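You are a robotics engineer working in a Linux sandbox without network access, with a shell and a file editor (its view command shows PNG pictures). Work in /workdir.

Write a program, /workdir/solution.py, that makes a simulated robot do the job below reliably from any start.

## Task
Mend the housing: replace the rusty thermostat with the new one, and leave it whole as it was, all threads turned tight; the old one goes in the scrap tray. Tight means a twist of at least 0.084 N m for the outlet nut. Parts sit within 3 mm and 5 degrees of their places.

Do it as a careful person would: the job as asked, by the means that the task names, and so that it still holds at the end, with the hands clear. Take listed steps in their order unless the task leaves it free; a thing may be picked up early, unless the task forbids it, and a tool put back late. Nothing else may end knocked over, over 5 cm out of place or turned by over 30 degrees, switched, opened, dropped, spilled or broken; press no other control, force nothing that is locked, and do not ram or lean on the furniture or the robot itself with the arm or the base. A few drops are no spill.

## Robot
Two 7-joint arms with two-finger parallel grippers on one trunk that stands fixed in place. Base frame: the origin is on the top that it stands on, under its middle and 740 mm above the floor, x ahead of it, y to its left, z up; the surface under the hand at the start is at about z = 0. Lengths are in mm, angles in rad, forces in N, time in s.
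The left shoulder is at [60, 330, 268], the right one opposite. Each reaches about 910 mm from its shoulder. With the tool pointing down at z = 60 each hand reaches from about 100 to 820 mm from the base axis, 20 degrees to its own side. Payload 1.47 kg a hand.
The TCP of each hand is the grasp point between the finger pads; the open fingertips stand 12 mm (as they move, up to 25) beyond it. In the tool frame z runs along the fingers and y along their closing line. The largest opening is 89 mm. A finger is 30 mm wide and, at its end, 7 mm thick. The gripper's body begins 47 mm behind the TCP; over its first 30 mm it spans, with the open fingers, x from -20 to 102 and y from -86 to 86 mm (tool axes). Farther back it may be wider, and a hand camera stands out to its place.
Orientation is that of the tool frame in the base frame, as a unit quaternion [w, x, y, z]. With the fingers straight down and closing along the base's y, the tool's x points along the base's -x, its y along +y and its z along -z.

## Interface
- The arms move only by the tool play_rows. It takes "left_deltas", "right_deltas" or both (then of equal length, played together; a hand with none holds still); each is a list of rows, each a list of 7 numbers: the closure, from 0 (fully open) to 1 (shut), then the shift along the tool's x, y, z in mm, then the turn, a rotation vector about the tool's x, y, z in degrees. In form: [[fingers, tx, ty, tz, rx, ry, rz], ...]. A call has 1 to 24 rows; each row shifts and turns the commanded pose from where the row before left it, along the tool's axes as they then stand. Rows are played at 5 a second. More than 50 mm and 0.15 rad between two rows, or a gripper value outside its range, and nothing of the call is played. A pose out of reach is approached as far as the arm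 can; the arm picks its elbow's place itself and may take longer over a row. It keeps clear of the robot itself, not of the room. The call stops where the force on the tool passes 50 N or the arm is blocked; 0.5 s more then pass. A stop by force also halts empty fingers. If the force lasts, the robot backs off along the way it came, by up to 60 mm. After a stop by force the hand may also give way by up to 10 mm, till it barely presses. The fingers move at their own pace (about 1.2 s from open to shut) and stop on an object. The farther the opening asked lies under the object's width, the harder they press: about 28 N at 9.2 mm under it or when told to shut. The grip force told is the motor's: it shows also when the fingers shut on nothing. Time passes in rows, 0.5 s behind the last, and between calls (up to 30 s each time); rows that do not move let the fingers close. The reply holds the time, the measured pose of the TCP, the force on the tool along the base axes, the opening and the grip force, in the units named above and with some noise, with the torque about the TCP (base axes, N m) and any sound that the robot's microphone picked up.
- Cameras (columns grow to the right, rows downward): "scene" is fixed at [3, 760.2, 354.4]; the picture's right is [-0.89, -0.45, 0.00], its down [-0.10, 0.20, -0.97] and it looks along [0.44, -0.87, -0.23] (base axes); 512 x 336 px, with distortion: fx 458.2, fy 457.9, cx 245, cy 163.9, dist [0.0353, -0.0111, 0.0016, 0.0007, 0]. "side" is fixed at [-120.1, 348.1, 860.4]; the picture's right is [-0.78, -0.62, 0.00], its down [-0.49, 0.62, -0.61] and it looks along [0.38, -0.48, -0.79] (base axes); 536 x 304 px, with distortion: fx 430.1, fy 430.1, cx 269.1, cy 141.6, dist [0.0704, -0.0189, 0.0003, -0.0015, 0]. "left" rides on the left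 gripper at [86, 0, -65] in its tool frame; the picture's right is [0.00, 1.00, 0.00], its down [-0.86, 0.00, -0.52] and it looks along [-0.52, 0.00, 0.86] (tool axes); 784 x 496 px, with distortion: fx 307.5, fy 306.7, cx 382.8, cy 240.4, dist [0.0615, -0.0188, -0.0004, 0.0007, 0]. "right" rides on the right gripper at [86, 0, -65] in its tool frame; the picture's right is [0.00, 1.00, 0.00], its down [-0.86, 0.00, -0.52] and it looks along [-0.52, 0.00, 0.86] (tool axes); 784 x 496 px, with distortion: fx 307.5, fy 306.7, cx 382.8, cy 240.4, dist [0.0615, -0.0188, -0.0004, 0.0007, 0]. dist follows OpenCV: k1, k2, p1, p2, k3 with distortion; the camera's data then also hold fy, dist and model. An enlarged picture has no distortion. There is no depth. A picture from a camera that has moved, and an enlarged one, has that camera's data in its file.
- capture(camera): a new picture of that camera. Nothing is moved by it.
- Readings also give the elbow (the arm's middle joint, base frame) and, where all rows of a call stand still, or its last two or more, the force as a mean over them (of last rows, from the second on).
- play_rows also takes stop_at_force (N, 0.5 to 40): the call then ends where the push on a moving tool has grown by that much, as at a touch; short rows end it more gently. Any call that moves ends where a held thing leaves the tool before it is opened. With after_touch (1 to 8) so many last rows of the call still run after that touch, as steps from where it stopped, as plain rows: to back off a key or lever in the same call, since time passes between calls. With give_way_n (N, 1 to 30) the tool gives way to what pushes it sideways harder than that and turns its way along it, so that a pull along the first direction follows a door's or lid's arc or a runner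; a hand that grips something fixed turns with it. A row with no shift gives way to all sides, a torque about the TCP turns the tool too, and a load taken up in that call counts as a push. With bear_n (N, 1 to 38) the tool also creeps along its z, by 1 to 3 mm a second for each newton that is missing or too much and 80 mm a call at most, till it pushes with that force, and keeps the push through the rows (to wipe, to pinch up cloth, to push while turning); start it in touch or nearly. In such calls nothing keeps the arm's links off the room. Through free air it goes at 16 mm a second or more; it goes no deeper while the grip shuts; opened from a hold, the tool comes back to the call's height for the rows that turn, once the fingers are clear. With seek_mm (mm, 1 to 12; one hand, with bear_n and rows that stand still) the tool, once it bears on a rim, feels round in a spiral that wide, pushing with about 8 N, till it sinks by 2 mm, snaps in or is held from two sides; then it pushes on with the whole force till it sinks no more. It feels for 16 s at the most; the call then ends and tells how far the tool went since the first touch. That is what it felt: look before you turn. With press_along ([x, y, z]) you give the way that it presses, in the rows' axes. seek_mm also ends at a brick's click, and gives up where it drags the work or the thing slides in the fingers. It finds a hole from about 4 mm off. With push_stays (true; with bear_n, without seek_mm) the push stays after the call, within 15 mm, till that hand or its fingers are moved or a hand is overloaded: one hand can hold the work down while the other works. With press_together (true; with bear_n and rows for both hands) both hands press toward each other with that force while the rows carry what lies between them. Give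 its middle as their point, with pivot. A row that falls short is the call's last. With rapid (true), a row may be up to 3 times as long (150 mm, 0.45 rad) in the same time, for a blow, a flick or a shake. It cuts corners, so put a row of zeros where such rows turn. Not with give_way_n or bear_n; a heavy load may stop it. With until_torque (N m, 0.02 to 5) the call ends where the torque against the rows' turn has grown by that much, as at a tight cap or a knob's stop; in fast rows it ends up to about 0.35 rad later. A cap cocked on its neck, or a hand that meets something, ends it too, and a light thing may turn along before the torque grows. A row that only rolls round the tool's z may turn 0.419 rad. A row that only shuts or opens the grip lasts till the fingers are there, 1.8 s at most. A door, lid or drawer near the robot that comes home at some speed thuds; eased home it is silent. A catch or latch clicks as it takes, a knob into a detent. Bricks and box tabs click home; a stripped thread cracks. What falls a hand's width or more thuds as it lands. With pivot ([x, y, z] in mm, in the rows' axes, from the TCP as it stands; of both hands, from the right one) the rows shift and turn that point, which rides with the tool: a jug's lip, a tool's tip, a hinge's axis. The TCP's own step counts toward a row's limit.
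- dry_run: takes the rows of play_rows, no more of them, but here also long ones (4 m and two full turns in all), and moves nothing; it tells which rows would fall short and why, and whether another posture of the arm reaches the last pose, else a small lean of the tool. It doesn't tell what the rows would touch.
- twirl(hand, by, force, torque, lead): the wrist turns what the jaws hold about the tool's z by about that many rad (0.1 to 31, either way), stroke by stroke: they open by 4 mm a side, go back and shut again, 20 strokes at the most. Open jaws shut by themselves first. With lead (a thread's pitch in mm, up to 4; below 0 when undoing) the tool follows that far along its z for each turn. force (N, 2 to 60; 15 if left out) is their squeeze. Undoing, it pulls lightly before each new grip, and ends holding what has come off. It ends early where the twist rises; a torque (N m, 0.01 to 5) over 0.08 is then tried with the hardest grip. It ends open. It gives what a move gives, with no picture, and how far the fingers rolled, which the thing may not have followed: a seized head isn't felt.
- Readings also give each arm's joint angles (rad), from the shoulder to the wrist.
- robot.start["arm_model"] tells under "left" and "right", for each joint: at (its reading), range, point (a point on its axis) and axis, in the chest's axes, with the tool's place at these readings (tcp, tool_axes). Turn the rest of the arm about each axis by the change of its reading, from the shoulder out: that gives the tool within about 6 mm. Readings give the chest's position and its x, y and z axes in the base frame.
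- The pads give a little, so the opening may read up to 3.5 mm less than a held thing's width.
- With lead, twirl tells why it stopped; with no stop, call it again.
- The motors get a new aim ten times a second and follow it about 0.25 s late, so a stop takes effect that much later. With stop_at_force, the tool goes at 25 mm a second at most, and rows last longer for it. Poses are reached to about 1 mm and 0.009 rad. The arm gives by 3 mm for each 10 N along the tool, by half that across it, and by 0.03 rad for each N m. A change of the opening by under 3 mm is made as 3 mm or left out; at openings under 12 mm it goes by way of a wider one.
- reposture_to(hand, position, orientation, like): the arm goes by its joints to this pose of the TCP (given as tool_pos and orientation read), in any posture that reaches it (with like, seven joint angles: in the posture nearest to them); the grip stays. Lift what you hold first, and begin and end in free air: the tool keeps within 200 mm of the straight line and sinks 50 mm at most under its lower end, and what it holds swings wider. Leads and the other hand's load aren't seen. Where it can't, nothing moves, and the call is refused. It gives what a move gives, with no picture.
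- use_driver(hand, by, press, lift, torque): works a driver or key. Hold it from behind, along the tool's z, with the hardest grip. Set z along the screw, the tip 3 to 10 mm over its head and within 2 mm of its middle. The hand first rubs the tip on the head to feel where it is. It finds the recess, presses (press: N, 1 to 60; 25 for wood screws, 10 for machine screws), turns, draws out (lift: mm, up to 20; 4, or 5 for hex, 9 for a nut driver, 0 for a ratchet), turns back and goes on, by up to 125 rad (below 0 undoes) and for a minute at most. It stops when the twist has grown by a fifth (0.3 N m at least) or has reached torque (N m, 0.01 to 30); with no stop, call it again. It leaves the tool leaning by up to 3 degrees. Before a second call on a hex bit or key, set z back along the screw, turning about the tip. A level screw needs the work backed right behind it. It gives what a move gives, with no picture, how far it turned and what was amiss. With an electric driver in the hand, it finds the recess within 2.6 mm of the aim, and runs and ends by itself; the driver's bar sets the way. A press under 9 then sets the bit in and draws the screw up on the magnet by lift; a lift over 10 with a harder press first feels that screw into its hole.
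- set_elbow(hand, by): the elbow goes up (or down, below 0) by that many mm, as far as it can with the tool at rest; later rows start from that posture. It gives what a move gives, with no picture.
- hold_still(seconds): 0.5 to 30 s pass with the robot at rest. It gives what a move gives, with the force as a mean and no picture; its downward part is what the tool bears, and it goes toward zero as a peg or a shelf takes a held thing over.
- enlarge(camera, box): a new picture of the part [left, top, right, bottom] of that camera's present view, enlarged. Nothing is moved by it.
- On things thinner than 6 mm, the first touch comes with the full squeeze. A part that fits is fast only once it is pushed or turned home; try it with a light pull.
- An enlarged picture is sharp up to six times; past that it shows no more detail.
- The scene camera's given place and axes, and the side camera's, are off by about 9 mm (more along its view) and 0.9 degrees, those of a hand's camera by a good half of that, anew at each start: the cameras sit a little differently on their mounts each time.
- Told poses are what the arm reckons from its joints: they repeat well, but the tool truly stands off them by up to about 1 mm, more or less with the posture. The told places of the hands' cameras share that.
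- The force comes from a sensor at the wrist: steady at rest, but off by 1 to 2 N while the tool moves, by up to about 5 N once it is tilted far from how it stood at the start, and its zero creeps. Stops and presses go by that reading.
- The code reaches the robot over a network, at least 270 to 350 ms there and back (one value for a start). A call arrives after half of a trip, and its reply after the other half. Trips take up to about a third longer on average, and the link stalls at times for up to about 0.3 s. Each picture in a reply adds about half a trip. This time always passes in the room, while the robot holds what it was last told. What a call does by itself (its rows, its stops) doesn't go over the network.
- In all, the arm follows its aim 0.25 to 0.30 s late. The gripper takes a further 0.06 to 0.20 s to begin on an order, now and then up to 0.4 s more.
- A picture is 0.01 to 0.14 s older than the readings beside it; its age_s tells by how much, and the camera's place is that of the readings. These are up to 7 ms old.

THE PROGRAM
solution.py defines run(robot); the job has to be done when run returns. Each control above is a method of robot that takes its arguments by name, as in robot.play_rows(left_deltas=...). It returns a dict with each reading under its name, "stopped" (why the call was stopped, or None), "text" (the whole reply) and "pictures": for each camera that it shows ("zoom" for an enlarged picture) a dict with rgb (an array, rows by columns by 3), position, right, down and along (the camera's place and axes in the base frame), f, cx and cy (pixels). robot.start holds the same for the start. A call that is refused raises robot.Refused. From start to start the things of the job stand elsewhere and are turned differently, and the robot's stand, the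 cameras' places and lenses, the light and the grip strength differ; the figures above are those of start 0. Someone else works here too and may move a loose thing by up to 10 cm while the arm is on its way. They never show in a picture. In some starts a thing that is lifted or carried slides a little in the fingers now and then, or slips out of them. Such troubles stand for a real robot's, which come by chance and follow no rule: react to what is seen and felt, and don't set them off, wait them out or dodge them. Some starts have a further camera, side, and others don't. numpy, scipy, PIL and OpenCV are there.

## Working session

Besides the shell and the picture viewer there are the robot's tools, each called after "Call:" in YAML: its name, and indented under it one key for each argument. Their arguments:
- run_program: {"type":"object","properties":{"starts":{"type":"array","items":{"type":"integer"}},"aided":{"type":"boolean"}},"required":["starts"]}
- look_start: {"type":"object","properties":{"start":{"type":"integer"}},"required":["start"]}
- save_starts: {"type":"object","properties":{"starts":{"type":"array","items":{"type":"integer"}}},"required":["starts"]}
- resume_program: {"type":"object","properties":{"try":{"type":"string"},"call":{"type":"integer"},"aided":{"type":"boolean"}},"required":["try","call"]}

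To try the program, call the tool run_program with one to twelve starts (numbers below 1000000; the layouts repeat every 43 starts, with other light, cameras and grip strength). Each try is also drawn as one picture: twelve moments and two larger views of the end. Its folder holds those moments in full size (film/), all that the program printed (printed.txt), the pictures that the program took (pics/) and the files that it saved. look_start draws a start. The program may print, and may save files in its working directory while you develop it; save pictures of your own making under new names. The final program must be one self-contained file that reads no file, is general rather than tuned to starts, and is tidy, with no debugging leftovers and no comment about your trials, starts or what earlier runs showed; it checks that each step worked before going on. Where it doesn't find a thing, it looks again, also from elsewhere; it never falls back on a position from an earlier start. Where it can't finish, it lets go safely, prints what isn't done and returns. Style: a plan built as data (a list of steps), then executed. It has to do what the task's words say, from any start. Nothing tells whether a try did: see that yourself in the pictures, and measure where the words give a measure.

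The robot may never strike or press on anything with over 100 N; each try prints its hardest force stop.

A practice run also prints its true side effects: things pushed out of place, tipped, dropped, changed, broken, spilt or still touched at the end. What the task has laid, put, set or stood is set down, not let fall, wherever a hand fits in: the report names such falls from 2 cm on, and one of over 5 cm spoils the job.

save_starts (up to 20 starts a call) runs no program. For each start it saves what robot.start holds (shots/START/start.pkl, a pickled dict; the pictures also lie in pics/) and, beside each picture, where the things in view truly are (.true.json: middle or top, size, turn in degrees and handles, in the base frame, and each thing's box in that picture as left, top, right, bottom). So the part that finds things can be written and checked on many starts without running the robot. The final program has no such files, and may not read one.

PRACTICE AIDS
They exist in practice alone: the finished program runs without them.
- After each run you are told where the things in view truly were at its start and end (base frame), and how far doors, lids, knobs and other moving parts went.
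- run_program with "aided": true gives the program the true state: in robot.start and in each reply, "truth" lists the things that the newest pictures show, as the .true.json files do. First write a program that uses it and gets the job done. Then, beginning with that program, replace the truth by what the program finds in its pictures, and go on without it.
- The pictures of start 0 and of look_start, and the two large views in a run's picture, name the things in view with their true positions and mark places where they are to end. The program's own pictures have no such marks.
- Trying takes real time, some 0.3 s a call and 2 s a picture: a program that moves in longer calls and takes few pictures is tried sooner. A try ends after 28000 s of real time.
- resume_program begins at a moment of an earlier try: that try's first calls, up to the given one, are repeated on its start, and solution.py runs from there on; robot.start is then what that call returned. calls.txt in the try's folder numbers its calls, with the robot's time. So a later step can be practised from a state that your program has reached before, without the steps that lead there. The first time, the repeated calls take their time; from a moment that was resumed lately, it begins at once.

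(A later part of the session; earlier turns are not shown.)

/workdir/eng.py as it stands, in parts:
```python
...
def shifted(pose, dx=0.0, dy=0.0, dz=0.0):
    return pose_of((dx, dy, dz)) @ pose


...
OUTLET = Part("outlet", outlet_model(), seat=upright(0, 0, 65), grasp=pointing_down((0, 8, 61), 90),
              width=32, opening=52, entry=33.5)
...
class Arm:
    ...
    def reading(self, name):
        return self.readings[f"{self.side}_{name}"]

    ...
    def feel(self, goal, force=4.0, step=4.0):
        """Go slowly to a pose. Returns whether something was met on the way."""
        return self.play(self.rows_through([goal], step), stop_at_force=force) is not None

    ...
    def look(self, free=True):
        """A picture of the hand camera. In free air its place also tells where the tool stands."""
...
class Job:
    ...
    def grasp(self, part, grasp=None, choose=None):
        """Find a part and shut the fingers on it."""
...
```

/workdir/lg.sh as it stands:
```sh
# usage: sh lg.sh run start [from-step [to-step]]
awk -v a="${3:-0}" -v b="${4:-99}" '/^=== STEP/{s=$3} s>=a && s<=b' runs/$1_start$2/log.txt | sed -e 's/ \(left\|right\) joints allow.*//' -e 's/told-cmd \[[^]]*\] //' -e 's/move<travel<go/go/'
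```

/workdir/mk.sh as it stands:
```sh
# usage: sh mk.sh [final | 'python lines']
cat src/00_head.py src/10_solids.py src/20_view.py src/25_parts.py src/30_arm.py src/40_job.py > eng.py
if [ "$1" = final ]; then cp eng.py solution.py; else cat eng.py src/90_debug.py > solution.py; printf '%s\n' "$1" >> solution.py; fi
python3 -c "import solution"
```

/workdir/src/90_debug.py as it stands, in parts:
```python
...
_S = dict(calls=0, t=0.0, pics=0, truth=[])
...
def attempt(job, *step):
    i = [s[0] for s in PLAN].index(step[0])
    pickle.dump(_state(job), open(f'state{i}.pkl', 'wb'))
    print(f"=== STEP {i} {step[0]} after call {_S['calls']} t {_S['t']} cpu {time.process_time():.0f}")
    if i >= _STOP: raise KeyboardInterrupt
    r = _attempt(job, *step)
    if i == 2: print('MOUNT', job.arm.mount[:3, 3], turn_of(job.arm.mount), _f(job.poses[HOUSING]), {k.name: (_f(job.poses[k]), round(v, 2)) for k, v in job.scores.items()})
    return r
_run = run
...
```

Call:
run_program:
  starts: [0,3,7,10]
  aided: true

```text
start 0: the program ran to its end; ended at 518 s after 217 calls; force stops 0; side effects: none; picture: runs/014_start0/film.png
truly, at the start (base frame, mm): new thermostat middle [312.0, 175.0, 21.0], turned -51.0 degrees; outlet gasket middle [218.0, 50.0, 64.0], turned -90.0 degrees; water outlet middle [246.0, 50.0, 102.0], turned -90.0 degrees; outlet nut middle [230.0, 99.0, 90.0], turned -90.0 degrees; outlet nut middle [230.0, 1.0, 90.0], turned -90.0 degrees; scrap tray top [260.0, -270.0, 4.0], turned -90.0 degrees; thermostat leaflet middle [511.0, 109.0, 133.0], turned -94.0 degrees; thermostat housing middle [226.0, 50.0, 49.0], turned -90.0 degrees; spares board middle [240.0, 340.0, 17.0], turned -90.0 degrees; scrap tray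 middle [260.0, -270.0, 15.0], turned -90.0 degrees
truly, at the end (base frame, mm): new thermostat middle [230.0, 50.0, 56.0], turned -90.0 degrees; outlet gasket middle [219.0, 50.0, 64.0], turned -90.0 degrees; water outlet middle [246.0, 50.0, 102.0], turned -90.0 degrees; outlet nut middle [230.0, 99.0, 90.0], turned -47.0 degrees; outlet nut middle [225.0, -101.0, 5.0], turned 105.0 degrees; rusty thermostat middle [245.0, -255.0, 25.0], turned -72.0 degrees; scrap tray top [260.0, -270.0, 4.0], turned -90.0 degrees; thermostat housing middle [226.0, 50.0, 49.0], turned -90.0 degrees; spares board middle [240.0, 340.0, 17.0], turned -90.0 degrees; thermostat leaflet middle [511.0, 109.0, 133.0], turned -94.0 degrees; scrap tray middle [260.0, -270.0, 15.0], turned -90.0 degrees
setback (seat the new thermostat): the fingers have not got the new thermostat
STOPPED HERE 217
END 517.3 217 pics 53 cpu 26.891440551

start 3: the program ran to its end; ended at 503 s after 213 calls; force stops 0; side effects: none; picture: runs/014_start3/film.png
truly, at the start (base frame, mm): new thermostat middle [419.0, -10.0, 21.0], turned 159.0 degrees; outlet gasket middle [550.0, 18.0, 64.0], turned 0.0 degrees; water outlet middle [550.0, 46.0, 102.0], turned 0.0 degrees; outlet nut middle [501.0, 30.0, 90.0], turned 0.0 degrees; outlet nut middle [599.0, 30.0, 90.0], turned 0.0 degrees; scrap tray top [870.0, 60.0, 4.0], turned 0.0 degrees; thermostat leaflet middle [489.0, 309.0, 133.0], turned -10.0 degrees; thermostat housing middle [550.0, 26.0, 49.0], turned 0.0 degrees; spares board middle [260.0, 40.0, 17.0], turned 0.0 degrees
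truly, at the end (base frame, mm): new thermostat middle [550.0, 31.0, 56.0], turned -179.0 degrees; outlet gasket middle [550.0, 18.0, 64.0], turned 1.0 degrees; water outlet middle [550.0, 46.0, 102.0], turned 1.0 degrees; outlet nut middle [551.0, -120.0, 5.0], turned -119.0 degrees; outlet nut middle [416.0, 95.0, 5.0], turned -118.0 degrees; rusty thermostat middle [839.0, 29.0, 25.0], turned 25.0 degrees; scrap tray top [870.0, 60.0, 4.0], turned 0.0 degrees; spares board middle [260.0, 40.0, 17.0], turned 0.0 degrees; thermostat housing middle [550.0, 26.0, 49.0], turned 0.0 degrees; thermostat leaflet middle [489.0, 309.0, 133.0], turned -10.0 degrees
setback (put the outlet back): the outlet is nowhere to be seen
setback (put the outlet back): the outlet is nowhere to be seen
setback (put the outlet back): the outlet is nowhere to be seen
NOT DONE: put the outlet back; screw on the first nut; screw on the second nut
END 503.3 213 pics 67 cpu 35.349390901

start 7: the program ran to its end; ended at 999 s after 709 calls; force stops 0; side effects: stat outlet is still touched; picture: runs/014_start7/film.png
truly, at the start (base frame, mm): new thermostat middle [231.0, 227.0, 21.0], turned -70.0 degrees; outlet gasket middle [550.0, 18.0, 64.0], turned 0.0 degrees; water outlet middle [550.0, 46.0, 102.0], turned 0.0 degrees; outlet nut middle [501.0, 30.0, 90.0], turned 0.0 degrees; outlet nut middle [599.0, 30.0, 90.0], turned 0.0 degrees; scrap tray top [870.0, 60.0, 4.0], turned 0.0 degrees; thermostat leaflet middle [660.0, 253.0, 133.0], turned 1.0 degrees; thermostat housing middle [550.0, 26.0, 49.0], turned 0.0 degrees; spares board middle [260.0, 40.0, 17.0], turned 0.0 degrees
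truly, at the end (base frame, mm): new thermostat middle [550.0, 30.0, 56.0], turned -179.0 degrees; outlet gasket middle [550.0, 44.0, 74.0], turned 92.0 degrees; water outlet middle [551.0, 46.0, 139.0], turned 1.0 degrees; outlet nut middle [401.0, 25.0, 5.0], turned -166.0 degrees; outlet nut middle [476.0, -100.0, 5.0], turned -138.0 degrees; rusty thermostat middle [839.0, 26.0, 25.0], turned 27.0 degrees; scrap tray top [870.0, 60.0, 4.0], turned 0.0 degrees; thermostat housing middle [550.0, 26.0, 49.0], turned 1.0 degrees; thermostat leaflet middle [660.0, 253.0, 133.0], turned 1.0 degrees; spares board middle [260.0, 40.0, 17.0], turned 0.0 degrees; scrap tray middle [870.0, 60.0, 15.0], turned 0.0 degrees
setback (put the outlet back): the outlet does not go onto its seat
setback (put the outlet back): the outlet does not go onto its seat
setback (put the outlet back): the outlet does not go onto its seat
NOT DONE: put the outlet back; screw on the first nut; screw on the second nut
END 999.2 709 pics 260 cpu 81.22536465

start 10: the program ran to its end; ended at 943 s after 695 calls; force stops 0; side effects: stat outlet is still touched; picture: runs/014_start10/film.png
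truly, at the start (base frame, mm): new thermostat middle [348.0, 63.0, 21.0], turned -158.0 degrees; outlet gasket middle [500.0, 18.0, 64.0], turned 0.0 degrees; water outlet middle [500.0, 46.0, 102.0], turned 0.0 degrees; outlet nut middle [451.0, 30.0, 90.0], turned 0.0 degrees; outlet nut middle [549.0, 30.0, 90.0], turned 0.0 degrees; scrap tray top [820.0, 60.0, 4.0], turned 0.0 degrees; thermostat leaflet middle [502.0, 293.0, 133.0], turned -10.0 degrees; thermostat housing middle [500.0, 26.0, 49.0], turned 0.0 degrees; spares board middle [210.0, 40.0, 17.0], turned 0.0 degrees
truly, at the end (base frame, mm): new thermostat middle [499.0, 28.0, 56.0], turned -180.0 degrees; outlet gasket middle [499.0, 15.0, 74.0], turned 97.0 degrees; water outlet middle [500.0, 44.0, 139.0], turned 1.0 degrees; outlet nut middle [416.0, -94.0, 5.0], turned -151.0 degrees; outlet nut middle [511.0, -119.0, 5.0], turned -118.0 degrees; rusty thermostat middle [796.0, 65.0, 25.0], turned 28.0 degrees; scrap tray top [820.0, 60.0, 4.0], turned 0.0 degrees; thermostat housing middle [499.0, 24.0, 49.0], turned 1.0 degrees; thermostat leaflet middle [502.0, 293.0, 133.0], turned -10.0 degrees; spares board middle [210.0, 40.0, 17.0], turned 0.0 degrees; scrap tray middle [820.0, 60.0, 15.0], turned 0.0 degrees
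setback (put the outlet back): the outlet does not go onto its seat
setback (put the outlet back): the outlet does not go onto its seat
setback (put the outlet back): the outlet does not go onto its seat
NOT DONE: put the outlet back; screw on the first nut; screw on the second nut
END 943.3 695 pics 252 cpu 80.982240001
```

```bash
cd /workdir; sh lg.sh 014 0 8 12 | sed -e 's/look err.*\] <new/look <new/' -e 's/<rusty[^>]*>//; s/<thermostat hous[^>]*>//; s/ el \[[^]]*\]//' | grep -v "sup 0.[0-3]" | cut -c1-210 | sed -n '1,175p' | grep -v "^ *#[0-9]* look err"
```

```text
=== STEP 8 seat the new thermostat after call 106 t 294.0 cpu 19
 297.1 #107 l go<locate<grasp<put_on [315.5 175.1 205.0 y107.6 t0.1] F [-0.5, 0.0, -0.6] Tz 0.01 w 30.0 q7 -22
       #108 look <new thermostat [312.0, 175.0, 21.0] -51.0 0> <outlet gasket [102.0, -143.0, 2.0] -75.0 0> <water outlet [129.0, -136.0, 40.0] -75.0 0> <outlet nut [315.0, -75.0, 5.0] 150.0 0> <outlet nut [225
           fit new thermostat [313.2 173.4 2.1 y128.8 t0.1] sup 0.96 moved [ 0.02 -0.04  0.2 ]
           fit new thermostat [313.2 173.4 2.0 y129.6 t0.1] sup 0.97 moved [0.32 3.13 1.2 ]
           fit new thermostat [313.2 173.5 2.0 y133.4 t0.1] sup 0.90 moved [-0.01 -0.04  0.28]
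 300.5 #109 l go<grasp<put_on  [313.3 173.4 103.3 y129.6 t0.1] F [-0.3, -0.3, -0.4] Tz 0.01 w 30.0 q7 -4
       #110 look <new thermostat [312.0, 175.0, 21.0] -51.0 0> <outlet gasket [102.0, -143.0, 2.0] -75.0 0> <water outlet [129.0, -136.0, 40.0] -75.0 0> <outlet nut [315.0, -75.0, 5.0] 150.0 0> <outlet nut [225
           fit new thermostat [313.4 173.7 1.3 y129.6 t0.0] sup 0.88 moved [ 0.18  0.3  -0.7 ]
 302.2 #111 l move<grasp<put_on            [313.4 173.6 95.3 y129.6 t0.0] F [-0.5, -0.2, -0.5] Tz 0.01 w 30.0 q7 -4
 305.1 #112 l feel<grasp<put_on            [313.4 173.6 58.3 y129.6 t0.0] F [-0.3, 0.2, -0.7] Tz 0.01 w 30.0 q7 -6
 306.8 #113 l grip<grasp<put_on            [313.4 173.6 58.3 y129.6 t0.0] F [-0.1, 0.1, -0.6] Tz 0.01 w 0.0 q7 -6
setback (seat the new thermostat): the fingers have not got the new thermostat
 308.2 #114 l grip<recover                 [313.4 173.6 58.3 y129.6 t0.0] F [-0.3, 0.1, -0.4] Tz 0.01 w 12.0 q7 -6
 311.9 #115 l feel<recover                 [313.4 173.6 98.3 y129.6 t0.0] F [-0.1, -0.5, -0.8] Tz 0.01 w 12.0 q7 -5
 313.4 #116 l go<locate<grasp<put_on [313.2 173.3 205.0 y129.6 t0.0] F [-0.3, -0.1, -0.5] Tz 0.01 w 30.0 q7 -3
       #117 look <new thermostat [367.0, 169.0, 21.0] -52.0 0> <outlet gasket [102.0, -143.0, 2.0] -75.0 0> <water outlet [129.0, -136.0, 40.0] -75.0 0> <outlet nut [315.0, -75.0, 5.0] 150.0 0> <outlet nut [225
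           fit new thermostat [367.6 167.4 1.5 y126.9 t0.1] sup 0.97 moved [-0.01 -0.01  0.08]
 316.8 #118 l go<grasp<put_on  [367.6 167.3 102.8 y126.9 t0.0] F [-0.4, 0.1, -0.6] Tz 0.01 w 30.0 q7 -14
       #119 look <new thermostat [367.0, 169.0, 21.0] -52.0 0> <outlet gasket [102.0, -143.0, 2.0] -75.0 0> <water outlet [129.0, -136.0, 40.0] -75.0 0> <outlet nut [315.0, -75.0, 5.0] 150.0 0> <outlet nut [225
           fit new thermostat [367.9 167.8 1.1 y127.2 t0.0] sup 0.86 moved [ 0.32  0.4  -0.36]
 318.5 #120 l move<grasp<put_on            [367.9 167.8 94.7 y127.3 t0.1] F [-0.3, -0.4, -0.3] Tz 0.01 w 30.0 q7 -15
 321.4 #121 l feel<grasp<put_on            [367.9 167.8 57.7 y127.3 t0.1] F [-0.3, -0.5, -0.3] Tz 0.02 w 30.0 q7 -20
 323.0 #122 l grip<grasp<put_on            [367.9 167.8 57.7 y127.3 t0.1] F [0.0, -0.5, 0.0] Tz 0.01 w 12.0 q7 -20
 324.7 #123 l feel<lift<put_on             [367.9 167.8 72.7 y127.3 t0.1] F [-0.1, -0.5, -1.1] Tz 0.01 w 12.0 q7 -17
 328.0 #124 l go<locate<insert<put_on [230.5 49.8 205.0 y127.3 t0.1] F [-0.1, -0.1, -0.8] Tz 0.01 w 12.0 q7 13
       #125 look <new thermostat [230.0, 51.0, 169.0] -53.0 0> <outlet gasket [102.0, -143.0, 2.0] -75.0 0> <water outlet [129.0, -136.0, 40.0] -75.0 0> <outlet nut [315.0, -75.0, 5.0] 150.0 0> <outlet nut [225
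           fit new thermostat [230.5 50.4 147.6 y126.9 t0.6] sup 0.72 moved [-0.81  1.18 -0.99]
           fit housing [230.6 49.4 -0.2 y-89.9 t0.2] sup 0.95 moved [ 0.13 -0.45 -0.17]
 331.8 #126 l go<insert<put_on [230.6 47.9 134.1 y90.5 t0.2] F [-0.5, -0.2, -0.9] Tz 0.01 w 12.0 q7 -21
       #127 look <new thermostat [229.0, 49.0, 98.0] -89.0 0> <outlet gasket [102.0, -143.0, 2.0] -75.0 0> <water outlet [129.0, -136.0, 40.0] -75.0 0> <outlet nut [315.0, -75.0, 5.0] 150.0 0> <outlet nut [225.
           fit new thermostat [229.3 49.1 76.5 y91.2 t0.7] sup 0.83 moved [-0.49  0.23  0.19]
           fit housing [230.6 49.8 -0.1 y-89.9 t0.1] sup 0.91 moved [-0.03  0.44 -0.07]
 333.9 #128 l move<line_up<insert<put_on   [230.7 48.4 99.0 y89.7 t0.4] F [-0.3, 0.1, -0.7] Tz 0.02 w 12.0 q7 -23
       #129 look <new thermostat [231.0, 51.0, 63.0] -90.0 1> <outlet gasket [102.0, -143.0, 2.0] -75.0 0> <water outlet [129.0, -136.0, 40.0] -75.0 0> <outlet nut [315.0, -75.0, 5.0] 150.0 0> <outlet nut [225.
           fit new thermostat [231.6 49.7 42.0 y89.9 t0.5] sup 0.76 moved [-0.04 -0.44  0.06]
           fit housing [230.6 49.7 -0.0 y-89.9 t0.2] sup 0.91 moved [ 0.01 -0.11 -0.02]
 335.7 #130 l move<line_up<insert<put_on   [230.4 48.3 99.0 y89.8 t0.7] F [-0.2, -0.3, -0.9] Tz 0.01 w 12.0 q7 -23
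       #131 look <new thermostat [230.0, 50.0, 63.0] -90.0 0> <outlet gasket [102.0, -143.0, 2.0] -75.0 0> <water outlet [129.0, -136.0, 40.0] -75.0 0> <outlet nut [315.0, -75.0, 5.0] 150.0 0> <outlet nut [225.
           fit new thermostat [230.8 49.8 42.0 y89.6 t0.4] sup 0.77 moved [ 0.4   0.02 -0.03]
           fit housing [230.7 49.9 0.1 y-89.9 t0.2] sup 0.93 moved [0.15 0.19 0.11]
 338.6 #132 l feel<insert<put_on           [230.7 48.3 91.8 y89.7 t0.6] F [-0.4, 0.0, -0.1] Tz 0.01 w 12.0 q7 -24 stopped in row 5 (left hand): the force on the tool changed by as much as was asked; the command
 340.0 #133 l grip<let_go<put_on           [230.7 48.3 91.8 y89.7 t0.6] F [-0.4, -0.4, -0.6] Tz 0.01 w 30.0 q7 -24
 341.5 #134 l move<let_go<put_on           [230.7 48.4 136.8 y89.7 t0.6] F [-0.5, 0.3, -0.5] Tz 0.0 w 30.0 q7 -23
       #135 look <new thermostat [230.0, 50.0, 56.0] -90.0 0> <outlet gasket [102.0, -143.0, 2.0] -75.0 0> <water outlet [129.0, -136.0, 40.0] -75.0 0> <outlet nut [315.0, -75.0, 5.0] 150.0 0> <outlet nut [225.
           fit housing [230.6 49.7 -0.0 y-89.9 t0.1] sup 0.90 moved [-0.14 -0.22 -0.  ]
           fit new thermostat [230.5 49.3 36.4 y-89.8 t1.5] sup 0.84 moved [-0.04 -0.46  1.37]
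done: seat the new thermostat
=== STEP 9 put the gasket back after call 135 t 341.5 cpu 22
done: put the gasket back
=== STEP 10 put the outlet back after call 135 t 341.5 cpu 22
 345.3 #136 l go<locate<grasp<put_on [114.6 -140.4 205.0 y90.2 t0.1] F [-0.5, -0.1, -0.3] Tz 0.0 w 52.0 q7 -7
       #137 look <new thermostat [230.0, 50.0, 56.0] -90.0 0> <outlet gasket [102.0, -143.0, 2.0] -75.0 0> <water outlet [129.0, -136.0, 40.0] -75.0 0> <outlet nut [315.0, -75.0, 5.0] 150.0 0> <outlet nut [225.
           fit outlet [114.7 -140.4 2.6 y-75.4 t0.2] sup 0.86 moved [ 0.01 -0.04  0.13]
 350.6 #138 l go<grasp<put_on  [122.3 -138.3 108.7 y14.5 t0.2] F [-0.1, -0.2, -0.3] Tz 0.0 w 52.0 q7 -84
       #139 look <new thermostat [230.0, 50.0, 56.0] -90.0 0> <outlet gasket [102.0, -143.0, 2.0] -75.0 0> <water outlet [129.0, -136.0, 40.0] -75.0 0> <outlet nut [315.0, -75.0, 5.0] 150.0 0> <outlet nut [225.
           fit outlet [114.1 -140.4 3.4 y-75.3 t0.1] sup 0.86 moved [-0.57 -0.04  0.76]
 352.3 #140 l move<grasp<put_on            [121.9 -138.4 100.6 y14.7 t0.0] F [-0.2, 0.0, -0.2] Tz 0.01 w 52.0 q7 -85
 355.2 #141 l feel<grasp<put_on            [121.9 -138.4 63.6 y14.7 t0.0] F [-0.4, -0.2, -0.3] Tz 0.01 w 52.0 q7 -86
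 357.1 #142 l grip<grasp<put_on            [121.9 -138.4 63.6 y14.7 t0.0] F [-0.5, -0.2, -0.2] Tz 0.01 w 32.0 q7 -86
 358.8 #143 l feel<lift<put_on             [121.8 -138.4 78.6 y14.7 t0.0] F [-0.2, -0.1, -2.3] Tz 0.0 w 32.0 q7 -86
 361.4 #144 l go<locate<insert<put_on [230.6 49.6 205.0 y14.7 t0.0] F [-0.3, -0.6, -2.4] Tz 0.01 w 32.0 q7 -99
       #145 look <new thermostat [230.0, 50.0, 56.0] -90.0 0> <outlet gasket [210.0, 46.0, 142.0] -75.0 0> <water outlet [237.0, 53.0, 180.0] -75.0 0> <outlet nut [315.0, -75.0, 5.0] 150.0 0> <outlet nut [225.0
           fit outlet [222.4 48.6 143.2 y-75.6 t0.2] sup 0.78 moved [ 0.59 -0.01  0.5 ]
           fit housing [230.9 49.7 -0.1 y-89.9 t0.1] sup 0.86 moved [ 0.31  0.03 -0.08]
 363.8 #146 l go<insert<put_on [238.4 49.6 176.8 y-0.0 t0.3] F [-0.6, -0.4, -2.5] Tz 0.01 w 32.0 q7 -112
       #147 look <new thermostat [230.0, 50.0, 56.0] -90.0 0> <outlet gasket [218.0, 50.0, 115.0] -90.0 0> <water outlet [246.0, 50.0, 153.0] -90.0 0> <outlet nut [315.0, -75.0, 5.0] 150.0 0> <outlet nut [225.0
           fit outlet [230.6 49.8 116.8 y-89.9 t0.4] sup 0.80 moved [-0.   -0.01 -0.02]
           fit housing [230.7 49.8 0.0 y-89.9 t0.1] sup 0.85 moved [-0.18  0.15  0.  ]
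 365.7 #148 l move<line_up<insert<put_on   [238.3 49.5 162.9 y-0.0 t0.5] F [-0.8, -0.3, -2.3] Tz 0.01 w 32.0 q7 -113
       #149 look <new thermostat [230.0, 50.0, 56.0] -90.0 0> <outlet gasket [218.0, 50.0, 101.0] -90.0 0> <water outlet [246.0, 50.0, 139.0] -90.0 0> <outlet nut [315.0, -75.0, 5.0] 150.0 0> <outlet nut [225.0
           fit outlet [230.4 49.6 102.5 y-89.9 t0.2] sup 0.83 moved [ 0.08 -0.01 -0.01]
           fit housing [230.9 49.7 0.0 y-89.9 t0.1] sup 0.83 moved [ 0.15 -0.11  0.04]
 367.5 #150 l move<line_up<insert<put_on   [238.6 49.5 162.9 y-0.0 t0.5] F [-0.1, -0.3, -2.4] Tz 0.0 w 32.0 q7 -113
       #151 look <new thermostat [230.0, 50.0, 56.0] -90.0 0> <outlet gasket [219.0, 51.0, 100.0] -90.0 1> <water outlet [247.0, 51.0, 138.0] -90.0 0> <outlet nut [315.0, -75.0, 5.0] 150.0 0> <outlet nut [225.0
           fit outlet [231.8 50.4 101.8 y-89.9 t0.5] sup 0.84 moved [ 0.07  0.02 -0.05]
           fit housing [230.9 49.7 0.1 y-89.9 t0.1] sup 0.86 moved [ 0.06 -0.06  0.07]
 369.4 #152 l move<line_up<insert<put_on   [238.7 49.4 163.0 y-0.0 t0.6] F [-0.3, -0.3, -2.6] Tz 0.01 w 32.0 q7 -113
       #153 look <new thermostat [230.0, 50.0, 56.0] -90.0 0> <outlet gasket [218.0, 50.0, 100.0] -90.0 1> <water outlet [246.0, 50.0, 140.0] -90.0 0> <outlet nut [315.0, -75.0, 5.0] 150.0 0> <outlet nut [225.0
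           fit outlet [230.6 49.7 103.2 y-89.9 t0.1] sup 0.87 moved [ 0.02  0.   -0.  ]
           fit housing [231.0 49.8 -0.1 y-89.9 t0.1] sup 0.83 moved [ 0.03  0.08 -0.05]
 371.2 #154 l move<line_up<insert<put_on   [238.7 49.5 162.9 y-0.0 t0.6] F [-1.1, 0.9, -2.5] Tz 0.04 w 32.0 q7 -113
       #155 look <new thermostat [230.0, 50.0, 56.0] -90.0 0> <outlet gasket [218.0, 50.0, 93.0] -90.0 9> <water outlet [246.0, 50.0, 139.0] -90.0 0> <outlet nut [315.0, -75.0, 5.0] 150.0 0> <outlet nut [225.0,
           fit outlet [230.5 49.7 102.6 y-89.9 t0.2] sup 0.87 moved [-0.06 -0.    0.06]
           fit housing [230.9 49.9 0.1 y-89.9 t0.1] sup 0.80 moved [-0.07  0.17  0.14]
 376.9 #156 l feel<insert<put_on           [238.6 49.6 125.9 y0.0 t0.5] F [-0.4, -0.3, -2.1] Tz 0.0 w 32.0 q7 -114 stopped in row 20 (left hand): the force on the tool changed by as much as was asked; the comma
 378.4 #157 l grip<let_go<put_on           [238.6 49.6 125.9 y0.0 t0.5] F [-0.4, -0.4, -0.3] Tz 0.01 w 52.4 q7 -114
 379.9 #158 l move<let_go<put_on           [238.5 49.6 170.9 y0.0 t0.5] F [-0.1, -0.1, -0.6] Tz 0.0 w 52.4 q7 -113
       #159 look <new thermostat [230.0, 50.0, 56.0] -90.0 0> <outlet gasket [219.0, 50.0, 64.0] -90.0 0> <water outlet [246.0, 50.0, 102.0] -90.0 0> <outlet nut [315.0, -75.0, 5.0] 150.0 0> <outlet nut [225.0,
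           fit housing [230.8 49.9 0.1 y-89.8 t0.1] sup 0.52 moved [-0.08 -0.05  0.15]
           fit outlet [230.9 49.4 65.2 y-89.9 t0.2] sup 0.83 moved [ 0.17 -0.51  0.09]
done: put the outlet back
=== STEP 11 screw on the first nut after call 159 t 379.9 cpu 24
 382.5 #160 l go<locate<grasp<screw_on [315.8 -75.9 205.0 y0.0 t0.0] F [-0.5, 0.2, -0.6] Tz 0.0 w 24.4 q7 -123
       #161 look <new thermostat [230.0, 50.0, 56.0] -90.0 0> <outlet gasket [219.0, 50.0, 64.0] -90.0 0> <water outlet [246.0, 50.0, 102.0] -90.0 0> <outlet nut [315.0, -75.0, 5.0] 150.0 0> <outlet nut [225.0,
           fit first nut [315.8 -75.5 0.4 y45.0 t0.0] sup 0.80 moved [0.05 0.03 0.05]
           fit first nut [225.7 -101.3 1.1 y0.5 t0.0] sup 0.75 moved [-0.01 -0.04  0.23]
 387.0 #162 l go<grasp<screw_on [315.8 -75.5 51.9 y75.0 t0.0] F [-0.4, -0.3, -0.2] Tz 0.0 w 24.4 q7 -57
       #163 look <new thermostat [230.0, 50.0, 56.0] -90.0 0> <outlet gasket [219.0, 50.0, 64.0] -90.0 0> <water outlet [246.0, 50.0, 102.0] -90.0 0> <outlet nut [315.0, -75.0, 5.0] 150.0 0> <outlet nut [225.0,
           fit first nut [315.4 -75.3 0.6 y34.7 t0.0] sup 0.77 moved [-0.49  0.22  0.19]
 388.9 #164 l move<grasp<screw_on          [315.4 -75.3 43.9 y64.7 t0.1] F [-0.3, -0.3, -0.5] Tz 0.01 w 24.4 q7 -67
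 390.8 #165 l feel<grasp<screw_on          [315.3 -75.2 26.9 y64.7 t0.1] F [-0.3, -0.3, -0.5] Tz 0.0 w 24.4 q7 -68
 392.5 #166 l grip<grasp<screw_on          [315.3 -75.2 26.9 y64.7 t0.1] F [-0.6, -0.2, -0.1] Tz 0.0 w 13.3 q7 -68
 394.2 #167 l feel<lift<screw_on           [315.3 -75.2 41.9 y64.7 t0.1] F [-0.4, -0.4, -0.5] Tz -0.01 w 13.3 q7 -67
 396.6 #168 l go<locate<insert<screw_on [230.8 49.9 205.0 y64.7 t0.1] F [-0.2, -0.6, -0.6] Tz 0.0 w 13.3 q7 -46
       #169 look <new thermostat [230.0, 50.0, 56.0] -90.0 0> <outlet gasket [219.0, 50.0, 64.0] -90.0 0> <water outlet [246.0, 50.0, 102.0] -90.0 0> <outlet nut [231.0, 50.0, 183.0] 154.0 0> <outlet nut [225.0
           fit housing [230.7 49.6 -0.1 y-89.9 t0.1] sup 0.87 moved [-0.1  -0.28 -0.13]
 403.0 #170 l go<insert<screw_on [230.5 98.7 153.4 y-119.9 t0.0] F [-0.2, -0.3, -0.9] Tz 0.01 w 13.3 q7 109
       #171 look <new thermostat [230.0, 50.0, 56.0] -90.0 0> <outlet gasket [219.0, 50.0, 64.0] -90.0 0> <water outlet [246.0, 50.0, 102.0] -90.0 0> <outlet nut [229.0, 98.0, 131.0] -31.0 0> <outlet nut [225.0
           fit housing [231.1 49.9 0.5 y-89.8 t0.1] sup 0.89 moved [0.4  0.35 0.45]
 405.1 #172 l move<line_up<insert<screw_on [231.0 98.9 129.5 y-119.8 t0.1] F [-0.5, 0.0, -0.6] Tz 0.01 w 13.3 q7 109
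       #173 look <new thermostat [230.0, 50.0, 56.0] -90.0 0> <outlet gasket [219.0, 50.0, 64.0] -90.0 0> <water outlet [246.0, 50.0, 102.0] -90.0 0> <outlet nut [230.0, 99.0, 107.0] -31.0 0> <outlet nut [225.0
           fit housing [230.8 49.9 0.4 y-89.9 t0.2] sup 0.94 moved [-0.36 -0.09  0.36]
 406.8 #174 l move<line_up<insert<screw_on [230.7 98.8 129.4 y-119.8 t0.1] F [-0.3, -0.1, -0.6] Tz 0.01 w 13.3 q7 109
       #175 look <new thermostat [230.0, 50.0, 56.0] -90.0 0> <outlet gasket [219.0, 50.0, 64.0] -90.0 0> <water outlet [246.0, 50.0, 102.0] -90.0 0> <outlet nut [229.0, 98.0, 107.0] -31.0 0> <outlet nut [225.0
           fit housing [230.6 49.9 0.6 y-89.9 t0.2] sup 0.93 moved [-0.18  0.01  0.58]
 408.6 #176 l move<line_up<insert<screw_on [230.5 98.8 129.6 y-119.9 t0.1] F [-0.4, -0.3, -0.7] Tz 0.01 w 13.3 q7 109
       #177 look <new thermostat [230.0, 50.0, 56.0] -90.0 0> <outlet gasket [219.0, 50.0, 64.0] -90.0 0> <water outlet [246.0, 50.0, 102.0] -90.0 0> <outlet nut [230.0, 98.0, 107.0] -31.0 0> <outlet nut [225.0
           fit housing [230.9 50.0 0.5 y-89.9 t0.1] sup 0.91 moved [0.32 0.11 0.54]
 410.4 #178 l move<line_up<insert<screw_on [230.9 98.9 129.6 y-119.8 t0.1] F [-0.6, -0.9, -0.6] Tz 0.01 w 13.3 q7 109
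       #179 look <new thermostat [230.0, 50.0, 56.0] -90.0 0> <outlet gasket [219.0, 50.0, 64.0] -90.0 0> <water outlet [246.0, 50.0, 102.0] -90.0 0> <outlet nut [230.0, 99.0, 107.0] -31.0 0> <outlet nut [225.0
           fit housing [230.9 49.9 0.4 y-89.9 t0.1] sup 0.92 moved [ 0.02 -0.1   0.39]
 413.3 #180 l feel<insert<screw_on         [230.9 98.9 119.5 y-119.9 t0.0] F [-0.7, -0.3, -0.5] Tz 0.01 w 13.3 q7 109 stopped in row 6 (left hand): the force on the tool changed by as much as was asked; the com
 416.1 #181 l screw_on<<module>            [230.9 98.9 118.7 y0.1 t0.0] F [-3.1, 3.0, 1.6] Tz 0.02 w 12.7 q7 -107
 417.7 #182 l feel<screw_on                [230.9 98.9 118.7 y0.1 t0.0] F [-0.9, 0.7, -0.9] Tz 0.0 w 12.7 q7 -107 stopped in row 3 (left hand): the force on the tool changed by as much as was asked; the command
PULL True
 418.8 #183 l move<screw_on                [230.9 98.9 118.7 y0.1 t0.0] F [-1.8, 2.5, 0.9] Tz 0.0 w 12.7 q7 -107
 423.4 #184 l screw_on<<module>            [230.9 98.9 118.7 y-119.9 t0.0] F [-0.1, -0.7, -0.2] Tz 0.01 w 12.7 q7 108
 426.3 #185 l screw_on<<module>            [230.9 98.9 117.9 y0.1 t0.0] F [-0.5, 0.0, -0.6] Tz -0.01 w 12.7 q7 -107
FAST None
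 430.8 #186 l screw_on<<module>            [230.9 98.9 117.9 y-119.9 t0.0] F [-0.8, 0.1, -0.6] Tz 0.01 w 12.7 q7 109
 433.7 #187 l screw_on<<module>            [230.9 98.9 117.1 y0.1 t0.0] F [-0.5, -0.3, -0.5] Tz 0.0 w 12.7 q7 -107
FAST None
 438.6 #188 l screw_on<<module>            [230.9 98.9 117.1 y-119.9 t0.0] F [0.3, -0.2, -0.4] Tz 0.0 w 12.7 q7 108
 441.5 #189 l screw_on<<module>            [230.9 98.9 116.3 y0.1 t0.0] F [-1.0, 0.1, -0.4] Tz -0.01 w 12.7 q7 -107
FAST None
 445.7 #190 l screw_on<<module>            [230.9 98.9 116.3 y-119.9 t0.0] F [-1.2, 0.4, -0.4] Tz 0.02 w 12.7 q7 108
 448.7 #191 l screw_on<<module>            [230.9 98.9 115.5 y0.1 t0.0] F [-0.6, -0.3, -0.4] Tz 0.02 w 12.7 q7 -107
FAST None
 453.2 #192 l screw_on<<module>            [230.9 98.9 115.5 y-119.9 t0.0] F [-0.7, 0.1, -0.5] Tz 0.01 w 12.7 q7 108
 456.1 #193 l screw_on<<module>            [230.9 98.9 114.7 y0.1 t0.0] F [-0.2, -0.2, -0.7] Tz -0.01 w 12.7 q7 -107
FAST None
 460.6 #194 l screw_on<<module>            [230.9 98.9 114.7 y-119.9 t0.0] F [-0.6, -0.3, -0.6] Tz 0.0 w 12.7 q7 109
 463.6 #195 l screw_on<<module>            [230.9 98.9 113.9 y0.1 t0.0] F [0.1, -1.9, -0.8] Tz 0.01 w 12.7 q7 -107
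FAST None
       #196 look <new thermostat [230.0, 50.0, 56.0] -90.0 0> <outlet gasket [219.0, 50.0, 64.0] -90.0 0> <water outlet [246.0, 50.0, 102.0] -90.0 0> <outlet nut [230.0, 99.0, 92.0] 91.0 0> <outlet nut [225.0, 
 468.7 #197 l screw_on<<module>            [230.9 98.9 113.9 y-119.9 t0.0] F [-1.0, 0.6, -0.1] Tz 0.01 w 12.7 q7 108
 472.0 #198 l screw_on<<module>            [230.9 98.9 113.7 y-179.9 t0.0] F [-0.6, -0.1, -0.2] Tz -0.01 w 12.7 q7 54
 475.3 #199 l screw_on<<module>            [230.9 98.9 113.5 y120.1 t0.0] F [-0.6, -0.1, -0.6] Tz 0.0 w 12.7 q7 -0
 478.5 #200 l screw_on<<module>            [230.9 98.9 113.3 y60.1 t0.0] F [-0.5, 0.1, -0.4] Tz 0.0 w 12.7 q7 -54
 481.8 #201 l screw_on<<module>            [230.9 98.9 113.1 y0.1 t0.0] F [0.0, 0.2, -0.5] Tz 0.0 w 12.7 q7 -107
 486.5 #202 l screw_on<<module>            [230.9 98.9 113.1 y-119.9 t0.0] F [-1.2, 0.4, -0.3] Tz 0.03 w 12.7 q7 108
 489.8 #203 l screw_on<<module>            [230.9 98.9 112.9 y-179.9 t0.0] F [-0.3, 0.0, -0.8] Tz 0.0 w 12.7 q7 54
 493.0 #204 l screw_on<<module>            [230.9 98.9 112.7 y120.1 t0.0] F [-0.5, -0.3, -0.6] Tz 0.0 w 12.7 q7 -0
 496.3 #205 l screw_on<<module>            [230.9 98.9 112.5 y60.1 t0.0] F [-0.3, 0.0, -0.7] Tz 0.0 w 12.7 q7 -54
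 499.6 #206 l screw_on<<module>            [230.9 98.9 112.3 y0.1 t0.0] F [-0.3, 0.2, -0.4] Tz 0.05 w 12.7 q7 -108
 504.1 #207 l screw_on<<module>            [230.9 98.9 112.3 y-119.9 t0.0] F [-1.1, 0.1, 0.0] Tz 0.03 w 12.7 q7 108
 506.0 #208 l screw_on<<module>            [230.9 98.9 112.3 y-132.7 t0.0] F [-0.7, 0.0, -0.3] Tz -0.03 w 12.7 q7 96 stopped in row 4 (left hand): the torque grew by the amount asked; the commanded pose is now 
 507.5 #209 l screw_on<<module>            [230.9 98.9 112.3 y-132.7 t0.0] F [-0.8, -0.1, -0.6] Tz 0.0 w 12.7 q7 96
       #210 look <new thermostat [230.0, 50.0, 56.0] -90.0 0> <outlet gasket [219.0, 50.0, 64.0] -90.0 0> <water outlet [246.0, 50.0, 102.0] -90.0 0> <outlet nut [230.0, 99.0, 90.0] -42.0 0> <outlet nut [225.0,
 509.9 #211 l screw_on<<module>            [230.9 98.9 112.3 y-134.7 t0.0] F [-1.1, 0.4, 0.6] Tz 0.09 w 13.3 q7 94
 511.9 #212 l screw_on<<module>            [230.9 98.9 112.3 y-136.7 t0.0] F [-0.4, 0.3, 0.0] Tz 0.04 w 13.3 q7 93
 513.7 #213 l screw_on<<module>            [230.9 98.9 112.3 y-138.7 t0.0] F [-0.1, 0.1, -0.6] Tz 0.08 w 13.3 q7 91
       #214 look <new thermostat [230.0, 50.0, 56.0] -90.0 0> <outlet gasket [219.0, 50.0, 64.0] -90.0 0> <water outlet [246.0, 50.0, 102.0] -90.0 0> <outlet nut [230.0, 99.0, 90.0] -47.0 0> <outlet nut [225.0,
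 515.8 #215 l grip<let_go<screw_on         [230.9 98.9 112.3 y-138.7 t0.0] F [-0.3, 0.0, -0.8] Tz 0.01 w 24.4 q7 91
 517.3 #216 l move<let_go<screw_on         [230.8 98.9 137.3 y-138.7 t0.0] F [-0.4, 0.1, -0.6] Tz 0.01 w 24.4 q7 91
       #217 look <new thermostat [230.0, 50.0, 56.0] -90.0 0> <outlet gasket [219.0, 50.0, 64.0] -90.0 0> <water outlet [246.0, 50.0, 102.0] -90.0 0> <outlet nut [230.0, 99.0, 90.0] -47.0 0> <outlet nut [225.0,
           fit housing [230.6 49.8 0.4 y-90.0 t0.2] sup 0.93 moved [-0.35 -0.05  0.43]
done: screw on the first nut
=== STEP 12 screw on the second nut after call 217 t 517.3 cpu 27
STOPPED HERE 217
END 517.3 217 pics 53 cpu 26.891440551
```

```bash
cd /workdir && cat > tr.py <<'EOF'
# usage: python3 tr.py run_start name-regex [from-step to-step]  -> truth of matching things whenever it changes
import sys,re
L=open(f'runs/{sys.argv[1]}/log.txt').read().split('\n'); a=int(sys.argv[3]) if len(sys.argv)>3 else 0; b=int(sys.argv[4]) if len(sys.argv)>4 else 99
n=int(sys.argv[5]) if len(sys.argv)>5 else 30
s=0; last=None; t=''
for l in L:
    if l.startswith('=== STEP'): s=int(l.split()[2])
    if not a<=s<=b: continue
    m=re.match(r' *([\d.]+) #\d+ \w (\S+)',l)
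    if m: t=m.group(1)+' '+m.group(2)[:24]
    if l.startswith(('setback','===')): print(l[:100]); n-=1
    if 'look err' in l:
        x=' '.join(q for q in re.findall(r'<[^>]*>',l) if re.search(sys.argv[2],q)).replace('.0','')
        if x!=last: print(t,l.split()[0],x); n-=1
        last=x
    if n<=0: break
EOF
for s in 7 10; do python3 tr.py 014_start$s 'gasket|water' 5 10 14; done;  python3 tr.py 014_start3 'gasket|water' 5 10 24
```

```text
=== STEP 5 take off the outlet after call 68 t 229.6 cpu 14
232.0 move<travel<go<locate<gr #70 <outlet gasket [550, 18, 64] 0 0> <water outlet [550, 46, 102] 0 0>
251.3 feel<lift<take_off_outle #78 <outlet gasket [550, 18, 106] 0 0> <water outlet [550, 46, 144] 0 0>
255.9 move<travel<go<set_down< #80 <outlet gasket [606, -145, 34] 90 0> <water outlet [578, -145, 72] 90 0>
266.4 move<travel<go<locate<la #86 <outlet gasket [608, -145, 2] 90 0> <water outlet [580, -145, 40] 90 0>
=== STEP 6 take off the gasket after call 86 t 266.4 cpu 16
=== STEP 7 put the rusty thermostat in the scrap tray after call 86 t 266.4 cpu 16
=== STEP 8 seat the new thermostat after call 109 t 305.6 cpu 17
setback (seat the new thermostat): the new thermostat does not sit right
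=== STEP 9 put the gasket back after call 157 t 375.2 cpu 21
=== STEP 10 put the outlet back after call 157 t 375.2 cpu 21
391.6 move<travel<go<locate<in #167 <outlet gasket [563, 33, 84] 86 26> <water outlet [542, 30, 180] 90 0>
395.6 move<travel<go<insert<pu #169 <outlet gasket [563, 33, 84] 86 26> <water outlet [550, 46, 153] 0 0>
397.4 move<line_up<insert<put_ #171 <outlet gasket [557, 35, 91] 85 12> <water outlet [550, 46, 140] 0 0>
=== STEP 5 take off the outlet after call 70 t 226.9 cpu 16
229.3 move<travel<go<locate<gr #72 <outlet gasket [500, 18, 64] 0 0> <water outlet [500, 46, 102] 0 0>
247.5 feel<lift<take_off_outle #80 <outlet gasket [500, 18, 106] 0 0> <water outlet [500, 46, 144] 0 0>
252.7 move<travel<go<set_down< #82 <outlet gasket [643, -94, 34] 90 0> <water outlet [615, -94, 72] 90 0>
262.7 move<travel<go<locate<la #88 <outlet gasket [643, -95, 2] 90 0> <water outlet [615, -95, 40] 90 0>
=== STEP 6 take off the gasket after call 88 t 262.7 cpu 18
=== STEP 7 put the rusty thermostat in the scrap tray after call 88 t 262.7 cpu 18
=== STEP 8 seat the new thermostat after call 107 t 293.5 cpu 19
setback (seat the new thermostat): the new thermostat does not sit right
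=== STEP 9 put the gasket back after call 149 t 350.2 cpu 23
=== STEP 10 put the outlet back after call 149 t 350.2 cpu 23
365.7 move<travel<go<locate<in #159 <outlet gasket [518, 30, 115] 91 5> <water outlet [491, 30, 179] 90 0>
370.2 move<travel<go<insert<pu #161 <outlet gasket [515, 30, 84] 92 27> <water outlet [500, 45, 153] 0 0>
371.9 move<line_up<insert<put_ #163 <outlet gasket [512, 30, 96] 92 7> <water outlet [501, 46, 139] -1 0>
=== STEP 5 take off the outlet after call 69 t 223.9 cpu 15
226.4 move<travel<go<locate<gr #71 <outlet gasket [550, 18, 64] 0 0> <water outlet [550, 46, 102] 0 0>
246.7 feel<lift<take_off_outle #79 <outlet gasket [550, 18, 106] 1 0> <water outlet [550, 46, 144] 1 0>
251.3 move<travel<go<set_down< #81 <outlet gasket [446, -140, 35] 90 1> <water outlet [418, -140, 73] 90 1>
260.9 move<travel<go<locate<la #87 <outlet gasket [448, -139, 2] 91 0> <water outlet [420, -139, 40] 91 0>
=== STEP 6 take off the gasket after call 87 t 260.9 cpu 16
=== STEP 7 put the rusty thermostat in the scrap tray after call 87 t 260.9 cpu 16
=== STEP 8 seat the new thermostat after call 110 t 302.5 cpu 17
=== STEP 9 put the gasket back after call 134 t 335.5 cpu 20
=== STEP 10 put the outlet back after call 134 t 335.5 cpu 20
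353.5 move<travel<go<locate<in #144 <outlet gasket [570, 30, 142] 91 0> <water outlet [542, 30, 180] 91 0>
358.0 move<travel<go<insert<pu #146 <outlet gasket [550, 18, 115] 1 1> <water outlet [550, 45, 154] 1 1>
359.9 move<line_up<insert<put_ #148 <outlet gasket [549, 19, 101] 0 1> <water outlet [549, 46, 139] 0 1>
361.9 move<line_up<insert<put_ #150 <outlet gasket [551, 18, 101] 0 0> <water outlet [551, 46, 139] 0 0>
363.8 move<line_up<insert<put_ #152 <outlet gasket [549, 18, 101] 0 0> <water outlet [549, 46, 139] 0 0>
365.8 move<line_up<insert<put_ #154 <outlet gasket [549, 18, 101] 0 1> <water outlet [549, 46, 139] 0 0>
375.0 move<let_go<put_on #158 <outlet gasket [550, 18, 64] 1 0> <water outlet [550, 46, 102] 1 0>
setback (put the outlet back): the housing is not where it was
setback (put the outlet back): the outlet is nowhere to be seen
setback (put the outlet back): the outlet is nowhere to be seen
setback (put the outlet back): the outlet is nowhere to be seen
```

```bash
cd /workdir && python3 - <<'EOF'
p='src/90_debug.py'; s=open(p).read()
s=s.replace("    if i >= _STOP: raise KeyboardInterrupt\n","    if i >= _STOP:\n        if _EXPERIMENT: _EXPERIMENT(job)\n        raise KeyboardInterrupt\n")
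open(p,'w').write(s)
EOF
cat > x1.py <<'EOF'
_STOP=5
def _gz():
    g=[t for t in _S['truth'] if 'gasket' in t['name']]; o=[t for t in _S['truth'] if 'water' in t['name']]
    return o[0]['centre'][2]-g[0]['centre'][2] if g and o else -1
def _EXPERIMENT(job):
    arm=job.arm; job.grasp(OUTLET); p0=arm.pose
    for rnd in range(3):
        arm.feel(shifted(p0,dz=15),12); t0=_S['t']
        for k in range(16):
            arm.look(False)
            if _gz()>41: break
            arm.robot.hold_still(seconds=2.5)
        print('XX round',rnd,'gap',_gz(),'after',round(_S['t']-t0,1), 'F',arm.reading('wrist_force'))
        arm.feel(shifted(p0,dz=-2),4,step=2); arm.robot.hold_still(seconds=2)
EOF
sh mk.sh "$(cat x1.py)"
```

```text
(no output)
```

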